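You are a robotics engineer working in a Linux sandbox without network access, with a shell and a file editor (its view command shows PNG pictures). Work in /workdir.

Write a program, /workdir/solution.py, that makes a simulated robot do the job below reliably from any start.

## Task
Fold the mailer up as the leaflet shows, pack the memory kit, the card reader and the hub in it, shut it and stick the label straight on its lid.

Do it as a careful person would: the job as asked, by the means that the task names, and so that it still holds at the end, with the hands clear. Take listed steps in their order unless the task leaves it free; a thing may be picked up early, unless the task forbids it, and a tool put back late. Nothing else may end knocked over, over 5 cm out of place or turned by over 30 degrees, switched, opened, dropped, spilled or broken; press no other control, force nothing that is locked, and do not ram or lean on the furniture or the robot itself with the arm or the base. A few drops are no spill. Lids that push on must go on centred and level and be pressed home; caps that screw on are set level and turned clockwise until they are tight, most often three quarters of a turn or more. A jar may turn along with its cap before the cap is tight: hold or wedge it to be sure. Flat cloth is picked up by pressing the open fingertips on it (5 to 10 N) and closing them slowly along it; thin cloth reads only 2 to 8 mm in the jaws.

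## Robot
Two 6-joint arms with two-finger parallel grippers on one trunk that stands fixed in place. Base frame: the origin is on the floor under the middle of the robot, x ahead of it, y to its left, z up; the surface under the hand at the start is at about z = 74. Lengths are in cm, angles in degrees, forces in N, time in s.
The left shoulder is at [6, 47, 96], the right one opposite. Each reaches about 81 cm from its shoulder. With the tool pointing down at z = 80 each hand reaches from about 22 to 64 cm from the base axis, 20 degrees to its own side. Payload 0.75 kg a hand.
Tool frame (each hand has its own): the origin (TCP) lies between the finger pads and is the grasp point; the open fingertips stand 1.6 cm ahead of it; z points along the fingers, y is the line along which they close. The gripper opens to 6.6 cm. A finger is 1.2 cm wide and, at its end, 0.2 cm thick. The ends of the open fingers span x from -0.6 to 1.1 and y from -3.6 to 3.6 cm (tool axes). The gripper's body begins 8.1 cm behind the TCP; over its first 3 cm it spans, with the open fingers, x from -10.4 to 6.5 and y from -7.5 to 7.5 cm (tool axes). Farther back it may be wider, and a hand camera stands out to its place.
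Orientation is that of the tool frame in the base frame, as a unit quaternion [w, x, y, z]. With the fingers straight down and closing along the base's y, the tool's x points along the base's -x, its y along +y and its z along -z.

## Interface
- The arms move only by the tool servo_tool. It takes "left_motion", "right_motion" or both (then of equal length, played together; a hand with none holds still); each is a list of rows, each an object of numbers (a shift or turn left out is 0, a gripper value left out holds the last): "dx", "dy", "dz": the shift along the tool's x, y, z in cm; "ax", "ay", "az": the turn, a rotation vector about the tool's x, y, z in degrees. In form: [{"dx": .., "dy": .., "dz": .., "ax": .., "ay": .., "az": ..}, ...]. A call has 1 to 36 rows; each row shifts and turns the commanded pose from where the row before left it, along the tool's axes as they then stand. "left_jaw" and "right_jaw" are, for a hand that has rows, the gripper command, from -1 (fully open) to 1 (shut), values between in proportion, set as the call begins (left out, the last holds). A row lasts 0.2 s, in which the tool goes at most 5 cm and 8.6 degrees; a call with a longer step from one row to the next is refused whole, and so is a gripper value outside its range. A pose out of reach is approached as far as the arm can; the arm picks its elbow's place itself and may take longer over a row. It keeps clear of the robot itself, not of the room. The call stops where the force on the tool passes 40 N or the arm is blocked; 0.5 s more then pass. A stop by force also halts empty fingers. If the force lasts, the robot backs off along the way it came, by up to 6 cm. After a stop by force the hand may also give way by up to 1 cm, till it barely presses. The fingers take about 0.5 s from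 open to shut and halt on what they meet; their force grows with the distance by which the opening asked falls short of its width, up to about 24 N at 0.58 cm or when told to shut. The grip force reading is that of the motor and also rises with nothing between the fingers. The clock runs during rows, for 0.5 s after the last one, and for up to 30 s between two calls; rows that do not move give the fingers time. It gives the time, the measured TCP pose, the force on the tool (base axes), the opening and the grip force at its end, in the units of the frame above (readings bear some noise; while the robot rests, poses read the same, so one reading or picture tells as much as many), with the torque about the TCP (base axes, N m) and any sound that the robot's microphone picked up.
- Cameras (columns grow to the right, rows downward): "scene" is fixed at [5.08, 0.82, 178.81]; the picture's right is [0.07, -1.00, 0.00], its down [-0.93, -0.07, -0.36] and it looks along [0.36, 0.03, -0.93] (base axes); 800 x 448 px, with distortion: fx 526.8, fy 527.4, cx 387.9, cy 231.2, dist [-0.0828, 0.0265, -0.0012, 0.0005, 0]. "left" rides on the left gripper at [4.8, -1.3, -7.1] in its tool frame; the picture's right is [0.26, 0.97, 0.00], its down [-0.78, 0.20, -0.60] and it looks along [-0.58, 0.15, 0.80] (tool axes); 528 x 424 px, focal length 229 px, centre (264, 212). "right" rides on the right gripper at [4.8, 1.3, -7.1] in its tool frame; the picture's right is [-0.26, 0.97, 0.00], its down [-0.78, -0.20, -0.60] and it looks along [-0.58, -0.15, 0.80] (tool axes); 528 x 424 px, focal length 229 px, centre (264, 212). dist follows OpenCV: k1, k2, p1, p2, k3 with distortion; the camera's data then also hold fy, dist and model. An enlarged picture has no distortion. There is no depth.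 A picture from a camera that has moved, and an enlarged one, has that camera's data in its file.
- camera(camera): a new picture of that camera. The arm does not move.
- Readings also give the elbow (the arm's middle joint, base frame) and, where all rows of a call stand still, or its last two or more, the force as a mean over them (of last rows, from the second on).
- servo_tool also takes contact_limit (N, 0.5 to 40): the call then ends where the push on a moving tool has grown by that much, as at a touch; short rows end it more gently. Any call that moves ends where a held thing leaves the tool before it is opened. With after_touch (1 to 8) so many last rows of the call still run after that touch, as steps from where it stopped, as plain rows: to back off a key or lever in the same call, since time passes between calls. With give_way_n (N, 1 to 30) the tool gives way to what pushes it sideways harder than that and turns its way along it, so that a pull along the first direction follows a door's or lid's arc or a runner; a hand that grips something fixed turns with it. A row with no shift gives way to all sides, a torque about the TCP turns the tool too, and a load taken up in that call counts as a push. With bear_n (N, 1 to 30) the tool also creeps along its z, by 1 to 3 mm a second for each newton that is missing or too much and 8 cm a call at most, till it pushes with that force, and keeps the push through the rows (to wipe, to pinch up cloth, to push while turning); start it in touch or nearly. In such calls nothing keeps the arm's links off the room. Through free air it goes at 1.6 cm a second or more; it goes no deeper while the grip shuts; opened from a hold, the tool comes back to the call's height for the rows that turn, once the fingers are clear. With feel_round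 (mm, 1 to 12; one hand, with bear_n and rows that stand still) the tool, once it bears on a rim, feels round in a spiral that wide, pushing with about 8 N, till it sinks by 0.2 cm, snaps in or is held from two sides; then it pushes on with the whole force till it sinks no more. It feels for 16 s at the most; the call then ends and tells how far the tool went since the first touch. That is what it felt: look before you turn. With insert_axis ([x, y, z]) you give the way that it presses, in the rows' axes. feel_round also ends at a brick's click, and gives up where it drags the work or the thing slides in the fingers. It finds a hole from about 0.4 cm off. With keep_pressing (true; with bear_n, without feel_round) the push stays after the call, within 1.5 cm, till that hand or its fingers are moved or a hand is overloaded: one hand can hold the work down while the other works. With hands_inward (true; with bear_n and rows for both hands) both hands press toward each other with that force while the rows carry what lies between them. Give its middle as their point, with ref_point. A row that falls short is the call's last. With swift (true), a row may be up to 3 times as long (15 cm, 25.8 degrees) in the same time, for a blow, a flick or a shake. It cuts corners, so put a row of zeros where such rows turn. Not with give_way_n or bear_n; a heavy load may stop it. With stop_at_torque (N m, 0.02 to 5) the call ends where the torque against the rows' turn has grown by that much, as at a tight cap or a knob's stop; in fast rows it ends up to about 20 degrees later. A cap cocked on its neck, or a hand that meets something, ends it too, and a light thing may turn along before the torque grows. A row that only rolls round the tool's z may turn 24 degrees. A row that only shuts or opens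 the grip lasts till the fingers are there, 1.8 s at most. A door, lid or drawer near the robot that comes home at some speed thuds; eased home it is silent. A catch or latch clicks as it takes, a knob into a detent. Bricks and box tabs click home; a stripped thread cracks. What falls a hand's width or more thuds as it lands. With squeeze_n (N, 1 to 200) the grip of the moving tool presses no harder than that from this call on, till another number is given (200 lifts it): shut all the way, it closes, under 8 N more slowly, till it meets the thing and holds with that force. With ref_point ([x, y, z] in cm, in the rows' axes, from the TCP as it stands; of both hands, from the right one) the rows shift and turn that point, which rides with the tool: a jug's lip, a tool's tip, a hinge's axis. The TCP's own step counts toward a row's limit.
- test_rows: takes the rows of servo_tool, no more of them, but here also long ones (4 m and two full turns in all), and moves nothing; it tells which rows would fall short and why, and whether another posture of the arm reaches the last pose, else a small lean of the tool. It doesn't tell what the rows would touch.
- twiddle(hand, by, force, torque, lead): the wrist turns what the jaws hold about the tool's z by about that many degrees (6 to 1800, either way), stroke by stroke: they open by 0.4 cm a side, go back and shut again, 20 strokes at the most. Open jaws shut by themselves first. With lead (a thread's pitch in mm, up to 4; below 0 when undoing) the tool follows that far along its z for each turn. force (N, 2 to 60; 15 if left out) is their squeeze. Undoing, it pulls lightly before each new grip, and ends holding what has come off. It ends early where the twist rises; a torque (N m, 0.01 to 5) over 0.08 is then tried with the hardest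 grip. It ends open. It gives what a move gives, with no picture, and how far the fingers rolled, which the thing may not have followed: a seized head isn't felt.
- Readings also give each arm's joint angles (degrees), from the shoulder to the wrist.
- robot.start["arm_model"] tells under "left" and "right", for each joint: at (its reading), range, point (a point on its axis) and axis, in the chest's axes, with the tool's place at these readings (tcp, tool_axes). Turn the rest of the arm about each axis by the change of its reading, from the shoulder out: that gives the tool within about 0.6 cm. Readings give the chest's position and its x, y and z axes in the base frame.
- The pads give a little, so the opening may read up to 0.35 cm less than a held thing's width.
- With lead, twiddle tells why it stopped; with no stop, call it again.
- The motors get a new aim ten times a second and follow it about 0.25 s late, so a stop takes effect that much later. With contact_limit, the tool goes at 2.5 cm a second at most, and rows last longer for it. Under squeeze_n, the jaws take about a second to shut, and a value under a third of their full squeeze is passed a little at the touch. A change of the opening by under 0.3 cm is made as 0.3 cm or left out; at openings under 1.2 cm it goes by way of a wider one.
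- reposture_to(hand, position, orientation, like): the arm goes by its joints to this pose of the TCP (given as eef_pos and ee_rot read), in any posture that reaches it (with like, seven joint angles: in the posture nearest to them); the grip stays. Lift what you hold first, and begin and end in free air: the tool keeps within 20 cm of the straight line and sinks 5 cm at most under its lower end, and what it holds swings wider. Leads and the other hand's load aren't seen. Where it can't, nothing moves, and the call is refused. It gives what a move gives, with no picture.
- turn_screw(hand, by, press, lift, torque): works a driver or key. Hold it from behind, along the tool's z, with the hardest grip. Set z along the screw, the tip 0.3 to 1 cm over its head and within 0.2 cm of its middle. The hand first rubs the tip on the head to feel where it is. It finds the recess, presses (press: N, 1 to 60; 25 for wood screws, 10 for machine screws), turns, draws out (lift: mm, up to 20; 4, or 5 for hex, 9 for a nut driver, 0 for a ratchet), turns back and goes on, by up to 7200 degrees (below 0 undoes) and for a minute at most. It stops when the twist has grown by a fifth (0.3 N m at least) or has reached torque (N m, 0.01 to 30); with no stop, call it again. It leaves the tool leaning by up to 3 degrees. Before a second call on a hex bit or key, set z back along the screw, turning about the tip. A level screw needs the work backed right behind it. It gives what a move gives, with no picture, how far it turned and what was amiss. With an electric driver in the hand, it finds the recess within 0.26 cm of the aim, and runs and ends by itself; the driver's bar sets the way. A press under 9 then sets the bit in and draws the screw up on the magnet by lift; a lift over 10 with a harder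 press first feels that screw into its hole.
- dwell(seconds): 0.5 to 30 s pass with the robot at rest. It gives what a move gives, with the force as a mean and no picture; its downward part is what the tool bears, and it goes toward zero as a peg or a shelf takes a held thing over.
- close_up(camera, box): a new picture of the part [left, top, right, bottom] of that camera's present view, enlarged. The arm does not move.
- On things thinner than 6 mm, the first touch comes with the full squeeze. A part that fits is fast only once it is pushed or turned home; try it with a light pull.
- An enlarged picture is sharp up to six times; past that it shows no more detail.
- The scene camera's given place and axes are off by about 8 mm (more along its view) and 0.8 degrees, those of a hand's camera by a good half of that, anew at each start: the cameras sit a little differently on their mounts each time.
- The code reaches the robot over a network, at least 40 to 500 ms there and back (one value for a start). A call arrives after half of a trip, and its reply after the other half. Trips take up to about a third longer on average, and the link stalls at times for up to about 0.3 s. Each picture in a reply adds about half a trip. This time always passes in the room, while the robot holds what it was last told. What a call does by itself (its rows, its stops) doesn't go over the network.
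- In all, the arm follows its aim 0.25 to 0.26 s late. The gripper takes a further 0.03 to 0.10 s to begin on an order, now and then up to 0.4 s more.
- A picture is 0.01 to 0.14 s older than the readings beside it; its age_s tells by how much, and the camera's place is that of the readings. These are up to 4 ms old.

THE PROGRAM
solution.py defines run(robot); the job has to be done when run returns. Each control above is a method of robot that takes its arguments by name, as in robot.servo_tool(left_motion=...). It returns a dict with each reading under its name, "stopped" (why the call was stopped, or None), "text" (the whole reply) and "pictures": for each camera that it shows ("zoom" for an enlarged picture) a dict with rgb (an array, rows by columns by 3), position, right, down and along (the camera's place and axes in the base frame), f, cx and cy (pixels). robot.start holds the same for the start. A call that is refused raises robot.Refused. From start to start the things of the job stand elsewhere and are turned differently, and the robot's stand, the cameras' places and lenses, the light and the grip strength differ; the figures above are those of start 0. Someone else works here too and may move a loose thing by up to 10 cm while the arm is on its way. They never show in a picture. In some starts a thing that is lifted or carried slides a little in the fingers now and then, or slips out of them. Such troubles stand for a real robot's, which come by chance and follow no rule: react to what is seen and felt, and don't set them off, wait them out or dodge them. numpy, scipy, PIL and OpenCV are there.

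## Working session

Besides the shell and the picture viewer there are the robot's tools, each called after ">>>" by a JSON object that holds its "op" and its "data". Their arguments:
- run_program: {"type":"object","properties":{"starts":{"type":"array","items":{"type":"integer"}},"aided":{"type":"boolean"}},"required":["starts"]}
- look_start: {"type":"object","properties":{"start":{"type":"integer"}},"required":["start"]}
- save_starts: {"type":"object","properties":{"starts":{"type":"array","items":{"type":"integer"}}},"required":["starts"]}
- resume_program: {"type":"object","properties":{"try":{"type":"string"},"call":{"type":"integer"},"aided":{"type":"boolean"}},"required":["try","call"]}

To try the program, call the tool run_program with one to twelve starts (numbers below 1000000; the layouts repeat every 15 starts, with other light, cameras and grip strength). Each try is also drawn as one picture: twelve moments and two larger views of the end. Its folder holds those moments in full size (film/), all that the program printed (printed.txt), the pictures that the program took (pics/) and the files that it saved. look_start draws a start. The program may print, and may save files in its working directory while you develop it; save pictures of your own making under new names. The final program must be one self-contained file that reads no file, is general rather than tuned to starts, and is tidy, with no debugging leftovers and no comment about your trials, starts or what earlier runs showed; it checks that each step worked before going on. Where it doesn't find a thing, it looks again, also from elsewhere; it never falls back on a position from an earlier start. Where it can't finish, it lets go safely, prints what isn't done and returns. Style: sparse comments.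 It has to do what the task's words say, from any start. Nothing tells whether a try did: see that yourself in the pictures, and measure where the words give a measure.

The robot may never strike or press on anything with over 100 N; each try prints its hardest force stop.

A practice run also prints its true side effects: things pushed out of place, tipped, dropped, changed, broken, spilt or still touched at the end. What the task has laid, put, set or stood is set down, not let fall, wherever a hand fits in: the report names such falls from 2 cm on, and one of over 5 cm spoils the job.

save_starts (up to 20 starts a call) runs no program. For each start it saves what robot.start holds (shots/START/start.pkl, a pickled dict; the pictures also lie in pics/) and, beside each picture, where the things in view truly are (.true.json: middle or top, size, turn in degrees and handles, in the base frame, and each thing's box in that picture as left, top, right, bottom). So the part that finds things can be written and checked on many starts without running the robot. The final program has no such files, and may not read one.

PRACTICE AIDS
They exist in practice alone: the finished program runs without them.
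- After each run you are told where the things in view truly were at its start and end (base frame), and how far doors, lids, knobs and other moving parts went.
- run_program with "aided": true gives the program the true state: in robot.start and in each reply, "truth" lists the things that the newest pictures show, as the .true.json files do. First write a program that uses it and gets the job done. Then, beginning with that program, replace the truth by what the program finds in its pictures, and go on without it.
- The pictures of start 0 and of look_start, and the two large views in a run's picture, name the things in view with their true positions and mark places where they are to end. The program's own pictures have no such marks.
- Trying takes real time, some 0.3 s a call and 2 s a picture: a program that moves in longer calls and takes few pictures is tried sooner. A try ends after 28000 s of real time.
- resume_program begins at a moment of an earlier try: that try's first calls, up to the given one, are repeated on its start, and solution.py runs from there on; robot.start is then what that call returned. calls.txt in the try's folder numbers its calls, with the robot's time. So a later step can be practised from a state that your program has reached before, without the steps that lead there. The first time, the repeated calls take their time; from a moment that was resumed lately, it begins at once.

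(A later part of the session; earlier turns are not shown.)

```bash
cd /workdir/dev; ls -la; wc -l base.py kin.py model.py vis.py match.py mot.py fold.py place.py job.py steps.py main.py ex.py cfg.py; cat mk.sh; cat cfg.py
```

```text
total 424
drwxr-xr-x 3 agent agent  4096 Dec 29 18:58 .
drwxr-xr-x 8 agent agent  4096 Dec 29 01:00 ..
drwxr-xr-x 2 agent agent  4096 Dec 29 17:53 bak
-rw-r--r-- 1 agent agent   535 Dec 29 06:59 base.py
-rw-r--r-- 1 agent agent   778 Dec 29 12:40 c1.py
-rw-r--r-- 1 agent agent   623 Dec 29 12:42 c2.py
-rw-r--r-- 1 agent agent  1017 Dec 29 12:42 c3.py
-rw-r--r-- 1 agent agent  1088 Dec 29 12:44 c4.py
-rw-r--r-- 1 agent agent   759 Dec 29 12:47 c5.py
-rw-r--r-- 1 agent agent  1292 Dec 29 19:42 cfg.py
-rw-r--r-- 1 agent agent  2617 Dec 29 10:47 data.py
-rw-r--r-- 1 agent agent   834 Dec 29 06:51 dbg.py
-rw-r--r-- 1 agent agent  3582 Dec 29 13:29 dry.py
-rw-r--r-- 1 agent agent  1543 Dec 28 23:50 e1.py
-rw-r--r-- 1 agent agent  1025 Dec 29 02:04 e10.py
-rw-r--r-- 1 agent agent   728 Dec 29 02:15 e11.py
-rw-r--r-- 1 agent agent   112 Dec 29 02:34 e12.py
-rw-r--r-- 1 agent agent   321 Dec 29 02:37 e13.py
-rw-r--r-- 1 agent agent   614 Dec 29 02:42 e14.py
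-rw-r--r-- 1 agent agent   349 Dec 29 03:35 e15.py
-rw-r--r-- 1 agent agent   450 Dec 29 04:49 e16.py
-rw-r--r-- 1 agent agent   332 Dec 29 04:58 e17.py
-rw-r--r-- 1 agent agent   432 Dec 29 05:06 e18.py
-rw-r--r-- 1 agent agent   154 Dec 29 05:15 e19.py
-rw-r--r-- 1 agent agent   756 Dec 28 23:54 e2.py
-rw-r--r-- 1 agent agent   148 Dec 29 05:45 e20.py
-rw-r--r-- 1 agent agent   684 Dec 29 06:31 e21.py
-rw-r--r-- 1 agent agent   317 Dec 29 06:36 e22.py
-rw-r--r-- 1 agent agent  1451 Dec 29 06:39 e23.py
-rw-r--r-- 1 agent agent   590 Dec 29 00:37 e3.py
-rw-r--r-- 1 agent agent   745 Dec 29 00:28 e4.py
-rw-r--r-- 1 agent agent  1074 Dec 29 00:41 e5.py
-rw-r--r-- 1 agent agent  1570 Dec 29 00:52 e6.py
-rw-r--r-- 1 agent agent   131 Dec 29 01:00 e7.py
-rw-r--r-- 1 agent agent  1596 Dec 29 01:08 e8.py
-rw-r--r-- 1 agent agent  1517 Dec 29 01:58 e9.py
-rw-r--r-- 1 agent agent  8625 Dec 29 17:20 ex.py
-rw-r--r-- 1 agent agent  4095 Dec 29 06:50 ex_066.py
-rw-r--r-- 1 agent agent 22619 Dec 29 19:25 fold.py
-rw-r--r-- 1 agent agent 16022 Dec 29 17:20 job.py
-rw-r--r-- 1 agent agent 14313 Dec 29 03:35 job_042.py
-rw-r--r-- 1 agent agent 20641 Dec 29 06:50 job_066.py
-rw-r--r-- 1 agent agent  2220 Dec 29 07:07 kin.py
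-rw-r--r-- 1 agent agent   192 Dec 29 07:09 l.sh
-rwxr-xr-x 1 agent agent   302 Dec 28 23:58 last.sh
-rw-r--r-- 1 agent agent  1764 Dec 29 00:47 lay.py
-rw-r--r-- 1 agent agent   390 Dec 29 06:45 lay2.py
-rw-r--r-- 1 agent agent   164 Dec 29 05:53 lf.sh
-rw-r--r-- 1 agent agent   205 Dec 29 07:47 load.py
-rw-r--r-- 1 agent agent   237 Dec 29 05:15 ls.sh
-rw-r--r-- 1 agent agent   314 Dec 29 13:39 main.py
-rw-r--r-- 1 agent agent  2304 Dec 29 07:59 match.py
-rw-r--r-- 1 agent agent   127 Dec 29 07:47 mk.sh
-rw-r--r-- 1 agent agent  2614 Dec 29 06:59 model.py
-rw-r--r-- 1 agent agent  3095 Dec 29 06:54 model_066.py
-rw-r--r-- 1 agent agent   579 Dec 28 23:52 mont.py
-rw-r--r-- 1 agent agent  7110 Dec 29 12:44 mot.py
-rw-r--r-- 1 agent agent  7132 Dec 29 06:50 mot_066.py
-rw-r--r-- 1 agent agent   611 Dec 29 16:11 off.py
-rw-r--r-- 1 agent agent   327 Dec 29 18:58 pk.py
-rw-r--r-- 1 agent agent  3120 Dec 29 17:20 place.py
-rw-r--r-- 1 agent agent  1419 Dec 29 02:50 plan.py
-rw-r--r-- 1 agent agent   267 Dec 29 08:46 q.sh
-rw-r--r-- 1 agent agent   512 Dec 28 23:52 rect.py
-rw-r--r-- 1 agent agent   258 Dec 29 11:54 s.sh
-rw-r--r-- 1 agent agent  2107 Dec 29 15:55 steps.py
-rw-r--r-- 1 agent agent  1002 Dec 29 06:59 tplan.py
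-rw-r--r-- 1 agent agent  1092 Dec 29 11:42 tslab.py
-rw-r--r-- 1 agent agent   142 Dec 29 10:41 tv.sh
-rw-r--r-- 1 agent agent  1053 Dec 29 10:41 tvis.py
-rw-r--r-- 1 agent agent   452 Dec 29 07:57 v1.py
-rw-r--r-- 1 agent agent   653 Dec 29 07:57 v2.py
-rw-r--r-- 1 agent agent   510 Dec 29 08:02 v3.py
-rw-r--r-- 1 agent agent   375 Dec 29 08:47 v4.py
-rw-r--r-- 1 agent agent  1535 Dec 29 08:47 v5.py
-rw-r--r-- 1 agent agent   405 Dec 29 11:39 v6.py
-rw-r--r-- 1 agent agent  1379 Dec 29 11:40 v7.py
-rw-r--r-- 1 agent agent   670 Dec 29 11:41 v8.py
-rw-r--r-- 1 agent agent 15351 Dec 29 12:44 vis.py
-rw-r--r-- 1 agent agent  8412 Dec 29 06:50 vis_066.py
-rw-r--r-- 1 agent agent   119 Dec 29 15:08 w.sh
   11 base.py
   37 kin.py
   43 model.py
  208 vis.py
   29 match.py
  110 mot.py
  281 fold.py
   46 place.py
  228 job.py
   25 steps.py
    7 main.py
  128 ex.py
   19 cfg.py
 1172 total
cd /workdir/dev; cat base.py kin.py model.py vis.py match.py mot.py fold.py place.py job.py steps.py ex.py $@ > ../solution.py
ORACLE=False; RESUME=['106_start153']; MORE=1
def pk(s,h,tag):
    P=s.robot; P.seen=set(); Job.scene_view(s,s.c+s.G@[SIDE[h]*8,0,5],20); Job.hand_view(s,h); n=letter(h)
    log('    .',tag,brief(P.things.get('mailer')),*['%s=%.0f%s'%(k+n,P.ang[k+n],'' if k+n in P.seen else '?') for k in('outer','top','inner')],'w%.2f'%s.arm[h].width,s.at(h,True)[0].round(1),s.lag(h).round(1),(s.G.T@s.r[h+'_force']).round(),s.clicks)
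def lock_tabs(s,h):
    sd=SIDE[h]; s.grip(**{h:0}); s.tip(**{h:0}); p=s.at(h,True)[0]; pk(s,h,'pinch')
    def go(lean,push,dz,**k):
        s.mv(rows=4,turn=3,force={h:(0,0,-push)},**k,**{h:(p+[0,0,dz],across(h,lean,-10))}); pk(s,h,'lean %d push %d'%(lean,push))
    go(10,16,-.2); go(0,18,-.3)
    p=s.at(h,True)[0]+[sd*.45,0,0]; D=6.9-p[2]
    for lean in(0,12,24,36,45,55):
        c,n=cs(lean); w=.96*c+D*n+.4; s.tip(**{h:-sd*w/2})
        s.mv(rows=3,turn=4,jaw={h:w},force={h:(-sd*3,0,0)},**{h:(p,across(h,lean,-10))}); pk(s,h,'lean %d'%lean)
    for F in(8,15,22):
        s.mv(rows=4,force={h:(-sd*3,0,-F)},**{h:(p-[0,0,.6],None)}); pk(s,h,'F %d'%F)
        if s.clicks>1: break
    s.mv(force={h:(0,0,0)},**{h:(s.at(h,True)[0],None)}); s.mv(free=True,jaw={h:OPEN},**{h:(s.at(h)[0]+[sd*3,0,3],None)}); pk(s,h,'off')
    raise Stuck('x')
Dev.lock_tabs=lock_tabs
```

```bash
cd /workdir/dev; cat fold.py
```

```text
OPEN=6.6
def outward(h,lean=0,tv=0,roll=0): return ori(90-SIDE[h]*(90+roll),SIDE[h]*lean,tv)
def across(h,lean=0,tv=0): return ori(-90,SIDE[h]*lean,tv)
def letter(h): return h[0].upper()
def proud(R,normal,length):
    """How far the last stretch of the shut fingers stands out from their tip along a normal."""
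    x,y,z=normal@R; return max(abs(x)*(.6+.3*t)+abs(y)*(.2+.4*t)-z*t for t in(0,length))
def viewpoint(h,kind='side'):
    u,v,z,R={'side':(17,-2,15,outward(h,20)),'front':(11,-6,14,across(h,12)),'end':(19,-6,12,across(h,8)),'rear':(16,12,13,outward(h,20)),'aft':(18,4,14,outward(h,20))}[kind]
    return np.array([SIDE[h]*u,v,z],float),R
LABEL_SPOT=np.array([1,0,6.65]); LABEL_GRIP=np.array([1.6,-3.1,0]); LABEL_TOOL=Rz(-10)@across('right',70)
class Folder(Bot):
    """The folding moves; h is the hand that works and o the one that holds the mailer down."""
    prised=False; pressed=False; overfolds=0
    def park(s):
        for h in list(s.held): s.release(h)
        s.tip(left=0,right=0); s.mv(free=True,jaw=dict(left=OPEN,right=OPEN),**{h:viewpoint(h) for h in HANDS})
    def take_views(s,kinds):
        free=[h for h in HANDS if h not in s.held]; views=[]; s.tip(**dict.fromkeys(free,0))
        for kind in kinds:
            s.mv(free=True,jaw=dict.fromkeys(free,OPEN),**{h:viewpoint(h,kind) for h in free}); views+=[s.hand_view(h) for h in free]
        return views
    def pinch(s,h):
        s.grip(**{h:0}); return s.arm[h].width>.05
    def hold(s,h,p,R,width,force):
        if s.held.get(h)!=p:
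            for k in list(s.held): s.release(k)
            s.tip(**{h:0}); s.mv(free=True,jaw={h:width},**{h:[((SIDE[h]*9,-1,14),R),(np.add(p,[0,0,8]),R)]}); s.land(**{h:(p,R)}); s.held[h]=p
        s.press(**{h:(0,0,-force)})
    def unhold(s,h):
        s.held.pop(h,None); s.press(**{h:(0,0,0)}); p,R=s.at(h); s.mv(free=True,**{h:(p+[0,0,3],R)})
    def release(s,h):
        s.unhold(h); p,R=s.at(h); s.mv(free=True,**{h:[((p[0]+SIDE[h]*2,min(p[1],0),11),R),viewpoint(h)]})
    def bear_down(s,h,arc,angle,goal):
        force=14; seen=[]
        for _ in range(24):
            a=angle(*s.at(h,True)); seen.append(a)
            if a>goal or len(seen)>6 and a<seen[-4]+.5: break
            force=np.clip(force+np.clip(30-np.linalg.norm(s.r[h+'_force']),-3,3),10,28); p,R,F=arc(min(a+5,goal+2))
            if s.mv(rows=4,force={h:np.array(F)*force/np.linalg.norm(F)},**{h:(p,R)}): force-=8
        return a
    def front_wall(s,h,o,push=12):
        sd=SIDE[h]; a0=max(s.st['front'],0); first=a0<3 or a0<12 and not s.prised; s.prised=first; gap=min(6.4*cs(a0)[1],2); u=sd*4.5
        s.hold(o,(-sd*1,5.8,.3),outward(o,38),OPEN,17); H=s.at(o); s.tip(**{h:sd*3.3})
        def arc(a):
            c,n=cs(a); F=np.interp(a,[0,25,60],[push,push*.85,0])*np.interp(a0,[2,8],[1,.6]); N=np.interp(a,[a0,a0+8],[0,4.5])
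            edge=on_panel(dict(front=min(a,90)),'front',u,np.interp(a,[25,60],[-11.4,-11.6]),0)-[0,0,np.interp(a,[50,90],[gap+.05,1.2])]
            face=on_panel(dict(front=a),'front',u,np.interp(a,[90,130],[-10.6,-11]),0)
            return edge if a<=90 else face,outward(h,np.interp(a,[30,90],[0,22]),np.interp(a,[0,30],[-7,-2])),(0,F*c+N*n*np.interp(a,[132,145],[1,.6]),-F*n+N*c)
        def holder(a): return (*H,(0,-np.interp(a,[30,60,130],[arc(a0)[2][1]*.7,3,1]),-17))
        p,R,F=arc(a0); s.mv(free=True,jaw={h:OPEN},**{h:((sd*8,-11,10),outward(h,10))})
        s.feel(h,p+[0,-1.6,0],R); s.mv(step=.3,**{h:(p+[0,-.6,0],R)}); s.mv(step=.3,force={h:F,o:holder(0)[2]},**{h:(p,R),o:(None,None)})
        s.path(steps(a0,30 if first else 135,3),**{h:arc,o:holder})
        if not first:
            reached=s.bear_down(h,arc,lambda p,R:np.degrees(np.arctan2(p[2]-.3,-5.41-p[1])),150)
            s.overfolds+=1; s.path(steps(reached,105,6),**{h:lambda a:(*arc(a)[:2],(0,0,0))})
        p,R=s.at(h); s.mv(free=True,force={h:(0,0,0),o:(0,0,-17)},**{h:[(p+[0,-1.5,2],R),(p+[sd*2,-1.5,5],outward(h,20))],o:(None,None)})
        s.observe('side',**dict(front=6) if first else dict(front=85,earFL=-8,earFR=-8))
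    def back_wall(s,h,o):
        s.hold(o,(SIDE[h]*2,-2,.4),outward(o,25,-8),0,16)
        if s.st['lid']+s.st['back']<8:
            s.prise_lid(h,o); s.observe('rear',lid=20,back=2)
        elif s.raise_lid(h,o):
            s.haul_back(h,o); s.park(); s.observe('front','side',back=84,lid=-33,earBL=-38,earBR=-38)
        else: s.observe('rear',lid=45,back=4)
    def lid_tool(s,h,a,lean=0,tv=0): return Rz(-SIDE[h]*np.degrees(np.arctan(.35*max(cs(a)[0],0))))@outward(h,lean,tv)
    def prise_lid(s,h,o,push=10):
        sd=SIDE[h]; s.tip(**{h:-sd*3.3}); s.mv(free=True,jaw={h:OPEN},**{h:((sd*12,18,11),s.lid_tool(h,0,10))})
        def arc(a):
            c,n=cs(a); N=np.interp(a,[0,14],[0,2.5]); back=min(a/2,14)
            return on_panel(dict(back=back,lid=a-back),'lid',sd*10.2,20.6)-[0,0,.2],s.lid_tool(h,a,0,np.interp(a,[0,30],[8,2])),(-sd*.33*push,-push*c-N*n,-push*n+N*c)
        p,R,F=arc(0); s.feel(h,p+[sd*.5,1.5,0],R); s.mv(step=.3,**{h:(p+[sd*.2,.6,0],R)})
        s.mv(step=.3,force={h:F,o:(sd*2,push*.65,-17)},**{h:(p,R),o:(None,None)}); s.path(steps(0,48,3),**{h:arc})
        s.mv(free=True,step=1.5,force={h:(0,0,0),o:(0,0,-16)},**{h:(s.at(h)[0]+[sd*1,3.5,.5],None),o:(None,None)})
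        s.mv(free=True,**{h:(s.at(h)[0]+[sd*4,-1,4],outward(h,20))})
    def raise_lid(s,h,o):
        sd=SIDE[h]; s.tip(**{h:-sd*3.3}); a0=s.st['lid']+s.st['back']; gap=min(9*cs(a0)[1],1.8)
        def arc(a):
            c,n=cs(a); back=s.st['back']+np.interp(a,[a0,a0+20],[0,8]); N=np.interp(a,[a0,a0+15],[0,3]); F=np.interp(a,[0,50],[4,0])
            p=on_panel(dict(back=back,lid=a-back),'lid',sd*np.interp(a,[60,90],[10.4,8.3]),20.8,0)-[0,0,np.interp(a,[45,65,90],[gap,2,4.3])]
            return p,s.lid_tool(h,a,np.interp(a,[25,85],[0,25]),np.interp(a,[0,30],[8,0])),(-sd*.33*(F+N*n),-F*c-N*n,-F*n+N*c)
        p,R,F=arc(a0); s.mv(free=True,jaw={h:OPEN},**{h:(p+[sd*3,1.3,8],s.lid_tool(h,a0,15))})
        s.land(**{h:(p+[sd*.4,1.3,0],R)}); s.mv(step=.4,force={h:F,o:(0,2,-16)},**{h:(p,R),o:(None,None)})
        s.path(steps(a0,90,3),**{h:arc}); p,R=s.at(h); s.tip(**{h:0})
        for w in(5,3.5,2,0): s.mv(jaw={h:w},**{h:(p+[0,-w/2-.15,0],R)})
        if s.pinch(h): return True
        s.grip(**{h:3}); s.mv(free=True,force={h:(0,0,0)},**{h:(p+[sd*9,0,6],R)})
    def haul_back(s,h,o):
        sd=SIDE[h]
        def at(a,lid): return on_panel(dict(back=a,lid=lid-a),'lid',sd*8.3,16.6),outward(h,25,90-lid)
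        def arc(a):
            c,n=cs(a); k=np.interp(a,[120,132],[0,1])
            return *at(a,np.interp(a,[10,55,105,120,135,150],[90,90,64,62,85,105])),(1-k)*np.interp(a,[8,20],[0,5])*np.array([0,-n,c])+k*np.array([0,0,-10])
        s.path(steps(s.st['back']+8,122,4),**{h:arc})
        s.held.pop(o); s.press(**{o:(0,0,0)}); p,R=s.at(o); s.mv(free=True,**{o:[(p+[-sd*1,0,2],R),(p+[-sd*18,0,8],R)]})
        s.path(steps(122,140,3),**{h:arc})
        s.bear_down(h,arc,lambda p,R:180-np.degrees(np.arcsin(np.clip((p[2]-.15-4.73*np.hypot(R[0,1],R[1,1]))/6.46,0,1))),160)
        s.mv(step=1,force={h:(0,0,-12)},**{h:[at(166,lid) for lid in(100,90,80)]})
        s.path(steps(166,95,5),**{h:lambda a:(*at(a,np.interp(a,[95,130,166],[58,62,80])),(0,0,np.interp(a,[130,166],[0,-12])))})
        s.grip(**{h:4}); p,R=s.at(h); s.mv(free=True,**{h:(p+R@[5,0,-8],R)})
    def fold_ear(s,h,o,wall,top=168):
        sd=SIDE[h]; name='ear'+letter(wall)+letter(h); vs=1 if wall=='back' else -1; e0=s.st[name]; s.hold(o,(-sd*1.9,-1,.3),across(o),OPEN,20); s.tip(**{h:0})
        def arc(e,off=0,load=1):
            R,t=panel_frames({**s.st,name:e})[name]
            return R@[sd*12.7,vs*np.interp(e,[10,55],[7.9 if wall=='back' else 6.4,7.9]),-.2-off]+t,Rz(-sd*vs*np.interp(e,[60,172],[0,24]))@outward(h,45),R[:,2]*load*np.interp(e,[e0,e0+20],[0,2.5])
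        p,R,_=arc(e0,1.6)
        s.mv(free=True,jaw={h:0},**{h:[((sd*18,p[1]*.5,11),R),(p+[sd*5.5,0,5.5],R),(p+[sd*2,0,2],R),(p,R)]})
        s.mv(step=.5,**{h:arc(e0)[:2]}); H=s.at(o); s.path(steps(e0,top,5),**{h:arc,o:lambda e:(*H,arc(e)[2]*[-1,-1,0]+[0,0,-20])}); s.press(**{o:(0,0,-20)})
        s.path(steps(top,80,8),**{h:lambda e:arc(e,.3,0)}); s.mv(free=True,**{h:(s.at(h)[0]+[sd*5,0,6],None)})
        s.observe('aft' if wall=='front' else 'side','end',**{name:88,wall:s.st[wall]-6})
    def square_walls(s,h,o):
        """Takes the back and the front ear by the top and swings their walls upright again."""
        sd=SIDE[h]; R=across(h,14,-10); s.hold(o,(-sd*3,-1.3,.3),across(o,0,-9),4,20); s.tip(**{h:0})
        for wall,vs in(('back',1),('front',-1)):
            ear='ear'+letter(wall)+letter(h); a0=min(s.st[wall],84); p=on_panel(s.st,ear,sd*12.4,vs*9.5)
            def arc(a): return on_panel({wall:a,ear:90},ear,sd*12.4,vs*9.5),R,ramp(a,a0,a0+6)*np.array([0,-vs*2.5,-9])
            s.mv(free=True,jaw={h:3.3},**{h:(p+[sd*2,0,7],R)}); s.land(**{h:(p,R)}); s.mv(rows=3,jaw={h:1.4},**{h:arc(a0)[:2]})
            s.grip(**{h:0}); s.path(steps(a0,97,2.5),**{h:arc}); s.mv(force={h:(0,0,0)},**{h:arc(92)[:2]})
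            s.grip(**{h:2.6}); s.mv(free=True,**{h:(s.at(h)[0]+[sd*1.3,0,5],R)})
        s.observe('aft',front=84,back=87)
    def tuck_ears(s,h):
        sd=SIDE[h]; R=outward(h,45); s.tip(**{h:0}); s.mv(free=True,jaw={h:4},**{h:[((sd*15,0,9),R),((sd*12,0,2.7),R)]})
        s.mv(step=.6,force={h:(-sd*3,0,0)},**{h:((sd*7.2,0,2.7),R)}); s.mv(step=.6,force={h:(0,0,0)},**{h:((sd*11,0,2.7),R)})
        s.mv(free=True,**{h:((sd*15,0,9),R)})
    def side_wall(s,h,o):
        n=letter(h)
        if s.st['outer'+n]>78: return s.push_tabs_home(h,o)
        if s.st['outer'+n]>22: return s.roll_side(h,o)
        s.hold(o,(SIDE[o]*3,-1,.3),across(o,5,-10),2.5,17)
        if s.st['inner'+n]>6:
            s.raise_side(h,o); s.observe('end',**{'outer'+n:34,'top'+n:-3,'inner'+n:s.st['inner'+n]+4})
        else:
            if h=='right': s.tuck_ears(h)
            s.prise_side(h,o); s.observe('end',**{'inner'+n:13})
    def prise_side(s,h,o,push=8):
        sd=SIDE[h]; n='inner'+letter(h); s.tip(**{h:-sd*3.3}); s.mv(free=True,jaw={h:OPEN},**{h:((sd*22,0,10),across(h))})
        def arc(a):
            c,k=cs(a); N=np.interp(a,[0,12],[0,3.3]); F=np.interp(a,[0,35,60],[push,push,push*.6])
            return on_panel({n:a},n,sd*22.3,0)-[0,0,np.interp(a,[0,60],[.2,.4])],across(h,np.interp(a,[0,14],[7,0])),(-sd*(F*c+N*k),0,-F*k+N*c)
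        p,R,F=arc(0); s.feel(h,p+[sd*1.4,0,0],R); s.mv(step=.3,**{h:(p+[sd*.4,0,0],R)}); s.mv(step=.3,force={h:F,o:(sd*5,0,-17)},**{h:(p,R),o:(None,None)})
        a=45; s.path(steps(0,a,3),**{h:arc})
        while a<64 and s.at(h,True)[0][2]<4.3: s.path(steps(a,a+3,1.5),**{h:arc}); a+=3
        s.mv(free=True,step=1.5,force={h:(0,0,0),o:(0,0,-17)},**{h:(s.at(h)[0]+[sd*3,0,1.5],across(h,10)),o:(None,None)})
    def raise_side(s,h,o):
        sd=SIDE[h]; n=letter(h); s.tip(**{h:-sd*3.3}); c0=s.st['inner'+n]; c1=10+c0/.56; gap=min(6.2*cs(c0)[1]-.1,1.8)
        def arc(a):
            g={'outer'+n:max(a,0),'top'+n:np.interp(a,[-10,14,40],[0,10,6]),'inner'+n:np.interp(a,[-10,14,40],[c0,c1,c1-5])}; t=sum(g.values())
            edge=on_panel(g,'inner'+n,sd*22.7,0,0)-[0,0,gap]; face=on_panel(g,'inner'+n,sd*(22.7-gap),0,0)
            return edge if t<90 else face,across(h,np.interp(t,[60,100],[8,15])),np.interp(a,[-10,10,30,70],[0,1,.7,.5])*np.array([-sd*4,0,1.5])
        p,R,_=arc(-10); s.mv(free=True,jaw={h:OPEN},**{h:(p+[sd*1.3,0,8],R)}); s.land(**{h:(p+[sd*1.3,0,0],R)}); s.mv(step=.5,**{h:(p,R)})
        s.path(steps(-10,70,2.5),**{h:arc})
        s.path(steps(70,35,6),**{h:lambda a:(arc(a)[0]+[sd*(70-a)/12,0,0],arc(a)[1],(0,0,0))}); s.mv(free=True,**{h:(s.at(h)[0]+[sd*2,0,5],None)})
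    def raise_tent(s,h,a0,width):
        """Pushes up a side wall whose inner wall is already bent over, and closes the fingers to either side of its ridge."""
        sd=SIDE[h]; n='outer'+letter(h); s.tip(**{h:-sd*3.3})
        def arc(a): return on_panel({n:a},n,sd*14.7,0,0),across(h,np.interp(a,[60,90],[45,35]),np.interp(a,[60,90],[0,-6])),(-sd*2*ramp(a,a0,a0+15),0,0)
        p,R,_=arc(a0-15); s.mv(free=True,jaw={h:OPEN},**{h:[(p+[sd*4,0,7],R),(p+[sd*2,0,2],R)]}); s.mv(step=.7,**{h:(p,R)}); s.path(steps(a0-15,90,4),**{h:arc})
        for w in steps(OPEN,width,1.2): s.tip(**{h:-sd*w/2}); s.mv(jaw={h:w},**{h:arc(90)[:2]})
    def roll_side(s,h,o):
        """Rolls the inner wall over the ears, pinches it to the outer wall and presses the ridge till both tabs click."""
        sd=SIDE[h]; n=letter(h); a0=s.st['outer'+n]; tented=s.st['top'+n]+s.st['inner'+n]>60
        c0=min(s.st['inner'+n],30); c1=min(10+c0/.56,48); t0=min(a0,55)+c0; t1=96+c0+(c1-c0)*.35; t2=104+c1; t3=178+c1
        def shape(t):
            a=np.interp(t,[t0,t1],[t0-c0,91]); b=np.interp(t,[t0,t1,t2,t3],[0,5,13,87]); lean=np.interp(t,[185,225,250,270],[35,15,3,5])
            d=np.interp(t,[95,118],[1.7,1.1]) if t<180 else np.interp(t,[252,270],[np.interp(t,[200,235],[1.1,1.25])/cs(min(t,252)-180)[0],4.7])
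            F,c=panel_frames({'outer'+n:a,'top'+n:b,'inner'+n:t-a-b})['inner'+n]; p=F@[sd*(16.5+d),0,0]+c; edge=F@[sd*22.7,0,0]+c
            if t<80: p[2]=max(p[2],edge[2]-3.3); p[0]=edge[0]-sd*(edge[2]-p[2])*.2
            N=np.interp(t,[t0,t1,t2,t2+15],[0,3,24/(d+.5),21/(d+.5)]); T=np.interp(t,[t1,t2,200,230],[0,.25,.25,.5])*N
            push=F@[sd*T,0,N]*[1-ramp(t,180,195),1,1]-[sd*np.interp(t,[150,170,195,235,252],[0,2,5,4,0]),0,0]
            return p,across(h,lean,np.interp(t,[150,205],[0,-10])),push,(9.48-sd*p[0])/cs(lean)[0]
        if s.st['outer'+letter(o)]<80: s.hold(o,(-sd*4.3,-.6,.3),across(o,18,-11),0,20)
        else:
            if o in s.held: s.release(o)
            s.seat(o,15,8.3)
        s.clicks=0; T=[181,200,220,235,244,252,261,270]
        if tented: s.raise_tent(h,a0,shape(T[0])[3])
        else:
            p,R,_,_=shape(t0); off=np.array([sd*2,0,3*max(-cs(t0)[0],0)]); s.tip(**{h:sd*1.8}); T.insert(0,t2+12)
            s.mv(free=True,jaw={h:3.6},**{h:[(p+off+[sd*.5,0,6],R),(p+off,R)]}); s.mv(step=.5,**{h:(p,R)}); s.path(steps(t0,T[0],3),**{h:shape})
        for start,end in zip(T,T[1:]):
            w=shape(end)[3]; s.tip(**{h:sd*w/2}); s.path(steps(start,end,3),jaw={h:w},**{h:shape})
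        s.lock_tabs(h); s.unhold(o); s.mv(free=True,**{o:(s.at(o)[0]+[0,0,6],None)}); s.check_side(h)
    def lock_tabs(s,h):
        s.grip(**{h:0}); s.tip(**{h:0}); p=s.at(h)[0]
        for push in(10,14,16) if 1.2<s.arm[h].width<2.3 else ():
            s.mv(force={h:(0,0,0)},**{h:(p+[0,0,.4],across(h,12,-10))})
            s.mv(force={h:(0,0,-push)},turn=4,**{h:(p+[0,0,-.4],across(h,0,-10))})
            if s.clicks>1: break
        s.mv(force={h:(0,0,0)},**{h:(s.at(h,True)[0],None)}); s.grip(**{h:3.6}); s.mv(free=True,**{h:(s.at(h)[0]+[0,1.2,7],None)})
    def push_tabs_home(s,h,o):
        """For a wall that stands with its tabs short of the slots: one hand bears on the ridge, the other pushes the inner wall's foot."""
        sd=SIDE[h]; R=outward(o,40,-6); s.park(); s.clicks=0; s.seat(h,5,8.3)
        s.mv(free=True,jaw={o:3},**{o:((sd*3,0,10),R)}); s.land(**{o:((sd*4.5,0,1.8),R)}); s.mv(step=.5,**{o:((sd*6.5,0,1.8),R)})
        for push in(6,10):
            s.mv(step=.3,force={o:(sd*push,0,0),h:(-sd*push/2,0,-5)},**{o:((sd*8.2,0,1.8),R),h:(None,None)})
            s.press(**{o:(sd*5,0,0),h:(-sd*2,0,-20)})
            if s.clicks>1: break
        s.mv(step=1,force={o:(0,0,0)},**{o:((sd*4.5,0,2),R)}); s.release(o); s.release(h); s.check_side(h)
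    def check_side(s,h):
        n=letter(h); s.tabs[h]+=s.clicks; s.park()
        s.observe('front','side',front=88,back=86,**{'outer'+n:90,'top'+n:88,'inner'+n:92,'earF'+n:90,'earB'+n:90})
        if s.st['outer'+n]<75: s.tabs[h]=0
    def seat(s,h,force=18,u=8.4,v=0,width=5,skew=0):
        """Presses two fingertips on the ridge of a side wall."""
        sd=SIDE[h]; R=Rz(-sd*skew)@outward(h,55); s.tip(**{h:0}); p=np.array([sd*u,v,7.05])
        s.mv(free=True,jaw={h:width},**{h:(p+[0,0,4],R)}); s.land(**{h:(p,R)}); s.press(**{h:(0,0,-force)})
    def fold_wing(s,h,o):
        sd=SIDE[h]; n='wing'+letter(h); L0=s.st['lid']; w0=np.clip(s.st[n],0,90); s.tip(**{h:0})
        def arc(w,off=0,load=1):
            W=[14,50,90,130,175]; k=ramp(w,w0-10,w0+14); tool=Rz(-sd*np.interp(w,W,[0,0,5,15,20]))@outward(h,np.interp(w,W,[55,48,42,38,32]))
            R,t=panel_frames({**s.st,n:max(w,w0),'lid':L0+k*np.interp(w,W,[24,22,10,-11,-28] if w0<20 else [20,16,5,-13,-23])})[n]
            return R@[sd*np.interp(w,W,[12.6,12.5,12.3,12.3,12.6]),17.2,-proud(tool,R[:,2],1.4)-off]+t,tool,R[:,2]*load*k*3.5
        p,R,_=arc(w0-10,1.5); s.mv(free=True,jaw={h:0},**{h:[((sd*20,0,14),R),(p+[sd*7,0,1],R),(p,R)]})
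        s.hold(o,(sd*2.5,-.5,.3),outward(o,18,-6),1.5,20); s.mv(step=.5,**{h:arc(w0-10)[:2]}); s.path(steps(w0-10,115,4),**{h:arc})
        top=115 if np.linalg.norm(s.lag(h))>1.5 else 175; s.path(steps(114,top,4),**{h:arc})
        s.path(steps(top,80,8),**{h:lambda w:arc(w,.5,0)}); s.mv(free=True,**{h:(s.at(h)[0]+[sd*7,-2,2],None)})
        s.unhold(o); s.mv(free=True,**{o:(s.at(o)[0]+[0,-2,7],None)}); s.park(); s.observe('front','side',lid=-38,**{n:94})
    def fold_flap(s,h,o):
        sd=SIDE[h]; L0=s.st['lid']+s.st['back']-90
        def at(L,tilt): return on_panel(dict(back=90,lid=L),'flap',-sd*1,22.6,.35),outward(h,np.interp(tilt,[20,50],[12,5]),-tilt)
        def arc(k,load=1): return *at(L0+k*(-62-L0),20+k*39),np.array([0,3,-3*k])*load
        s.seat(o,19); p,R=at(L0,20); s.tip(**{h:sd*3.3})
        s.mv(free=True,jaw={h:OPEN},**{h:[((sd*12,0,20),R),(p-R[:,2]*7+[0,-.5,0],R)]}); s.mv(step=1,**{h:(p+[0,-.5,0],R)})
        for w in(5.2,3.8,2.4,1.2,0): s.tip(**{h:sd*w/2}); s.mv(jaw={h:w},force={h:(0,3,0)},**{h:(p,R)})
        s.grip(**{h:0}); s.path(steps(0,1,.06),**{h:arc}); s.path(steps(1,.25,.1),**{h:lambda k:arc(k,0)})
        s.grip(**{h:3.3}); p,R=s.at(h); s.mv(free=True,**{h:(p-R[:,2]*9,R)}); s.unhold(o); s.park(); s.observe('side',lid=-39,flap=67)
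    def shut(s,h,o):
        L0=s.st['lid']+s.st['back']-90; s.pressed=s.st['lid']>55
        if s.pressed: s.press_lid(h,min(L0,80))
        elif L0>14: s.tuck_lid(h,o,min(L0,44))
        else: s.bring_lid(h,o,L0)
    def step_aside(s,o):
        s.press(**{o:(0,0,0)}); s.mv(free=True,**{o:(s.at(o)[0]+[SIDE[o]*6,0,1],None)})
    def bring_lid(s,h,o,L0):
        """Pushes the lid over from behind, so far that it stays leaning over the box; the holder leaves before the wing reaches it."""
        sd=SIDE[h]; s.seat(o,17,8.5,-3.6,1.6,8); s.tip(**{h:0}); H=s.at(o)
        def arc(L,load=1):
            c,n=cs(max(L,22)); d=np.interp(L,[32,60],[2.6,3.1]); p=on_panel(dict(back=90,lid=L),'lid',-sd*1.5,22.25,0)+[0,d*n+.2*c,-d*c]
            return p,outward(h,18),load*ramp(L,L0,L0+30)*np.array([0,np.interp(L,[15,32],[-2,0]),np.interp(L,[15,32],[-1,-3])])
        p,R,_=arc(L0-8); s.mv(free=True,jaw={h:0},**{h:[((sd*12,0,22),R),(p+[sd*3,.5,9],R)]}); s.mv(step=1.5,**{h:[(p+[0,.5,5],R),(p,R)]})
        s.path(steps(L0-8,32,3),**{h:arc,o:lambda L:(*H,(sd*1,-.7*arc(L)[2][1],-17))}); top=32
        while top<77 and np.linalg.norm(s.lag(h))<1.5:
            if top==32: s.step_aside(o)
            s.path(steps(top,top+15,2.5),**{h:arc}); top+=15
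        s.path(steps(top,10,6),**{h:lambda L:arc(L,0)}); s.press(**{o:(0,0,0)})
        s.mv(free=True,**{k:(s.at(k)[0]+[SIDE[k]*2,1,7],None) for k in HANDS}); s.mv(free=True,**{h:(s.at(h)[0]+[sd*12,-2,0],None)}); s.park(); s.observe('side','end',lid=32)
    def tuck_lid(s,h,o,L0):
        """One finger leads the lid down while the other bends the flap in; the holder leaves before the lid reaches it."""
        sd=SIDE[h]; s.seat(o,19,8.75,-2,4.2,8); f0=np.clip(s.st['flap'],60,72)+4; s.tip(**{h:-sd*3.3}); bias=np.zeros(3); H=s.at(o)
        def arc(t):
            L=np.interp(t,[0,44,50,70,110],[0,44,44,49,89]); f=np.interp(t,[50,70,79,110],[f0,112,110,90]); g=dict(back=90,lid=L,flap=f)
            c,n=cs(f); d=np.sqrt(6.6**2-(5*n)**2)-5*c; d=d if t<=79 else np.interp(t,[79,90,110],[d,5.9,4.6])
            A=on_panel(g,'lid',0,22.35-d,0); front=max(on_panel(g,'flap',0,27.1,0)[2],7.5)
            tilt=np.degrees(np.arcsin(np.clip((front-A[2])/6.6,-1,1))); tilt=np.interp(t,[79,110],[tilt,3])
            return A+bias,outward(h,10,tilt),(0,np.interp(t,[50,70,110],[0,2,0]),np.interp(t,[L0,50,79,110],[0,-2,-3,-8]))
        p,R,_=arc(L0); holder={o:lambda t:(*H,(sd*1,-.7*arc(t)[2][1],-19))}
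        s.mv(free=True,jaw={h:OPEN},**{h:[((sd*12,0,21),R),(p-R[:,2]*7+[0,.6,0],R)]}); s.mv(step=1,**{h:(p+[0,.6,.6],R)}); s.mv(step=.4,**{h:(p,R)})
        T=[L0,50,57,64,70,76,82,110]
        for t0,t1 in zip(T,T[1:]):
            if t0==82: s.step_aside(o); holder={}
            if s.path(steps(t0,t1,1.5),**{h:arc},**holder) or np.linalg.norm(s.lag(h)+bias)>1.8: break
            bias[:]=np.clip(bias-.6*(s.lag(h)+bias),-1,1)
        s.press(left=(0,0,0),right=(0,0,0)); s.mv(free=True,**{k:(s.at(k)[0]+[SIDE[k]*2,0,9],None) for k in HANDS}); s.park(); s.observe('front','side',lid=80,flap=94)
    def press_lid(s,h,L0):
        def arc(L): return on_panel(dict(back=90,lid=L),'lid',0,20.3,0),outward(h,10),(0,0,-12*ramp(L,L0-5,90))
        p,R,_=arc(L0-10); s.tip(**{h:0}); s.mv(free=True,jaw={h:0},**{h:[((SIDE[h]*12,-3,18),R),(p+[0,0,4],R)]}); s.mv(step=1,**{h:(p,R)})
        s.path(steps(L0-10,91,2),**{h:arc}); s.press(**{h:arc(91)[2]}); s.release(h); s.park(); s.observe('front','side',lid=91,flap=88)
    def item_path(s,h,o):
        """The way in over the side wall, ahead of the lid's wing."""
        s.mv(step=1.5,**{h:[(p,outward(h)) for p in((SIDE[h]*18,-4,9),(0,-3.3,9),(0,.2,9))]})
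    def lay_label(s,h,o,p=LABEL_SPOT+LABEL_GRIP,R=LABEL_TOOL):
        """Rolls the label down from its free end, pins it with the other hand, draws the fingers out and rubs it on."""
        s.tip(left=0,right=0); Q=outward(o,25); c=LABEL_SPOT
        s.mv(step=.5,**{h:(p+[-.4,0,2.6],R)}); s.mv(step=.2,**{h:[(p+[-.3,0,1.6],R),(p+[0,0,.6],R)]})
        s.mv(free=True,jaw={o:3},**{o:(c+[-2,1.5,5],Q)}); s.land(**{o:(c+[-2,1.5,0],Q)}); s.press(**{o:(0,0,-8)})
        s.carrying=False; p=p+[0,0,1.1]; s.mv(rows=5,jaw={h:1.3},**{h:(p,R)}); s.mv(step=.4,**{h:(p-R[:,2]*6,R)})
        s.mv(free=True,**{h:[(p+[8,0,5],R),((18,-2,16),across(h,30))]})
        for u,w in((0,2),(0,6.4),(2.2,6.4),(2.2,2),(-2.2,6.4),(-2.2,2)):
            s.mv(step=1,force={o:(0,0,0)},**{o:(s.at(o)[0]+[0,0,1.5],None)}); s.mv(rows=3,jaw={o:w},**{o:(c+[u,0,1.5],Q)})
            s.mv(step=.4,force={o:(0,0,-8)},**{o:(c+[u,0,0],Q)}); s.press(**{o:(0,0,-8)})
        s.unhold(o); s.park()
```

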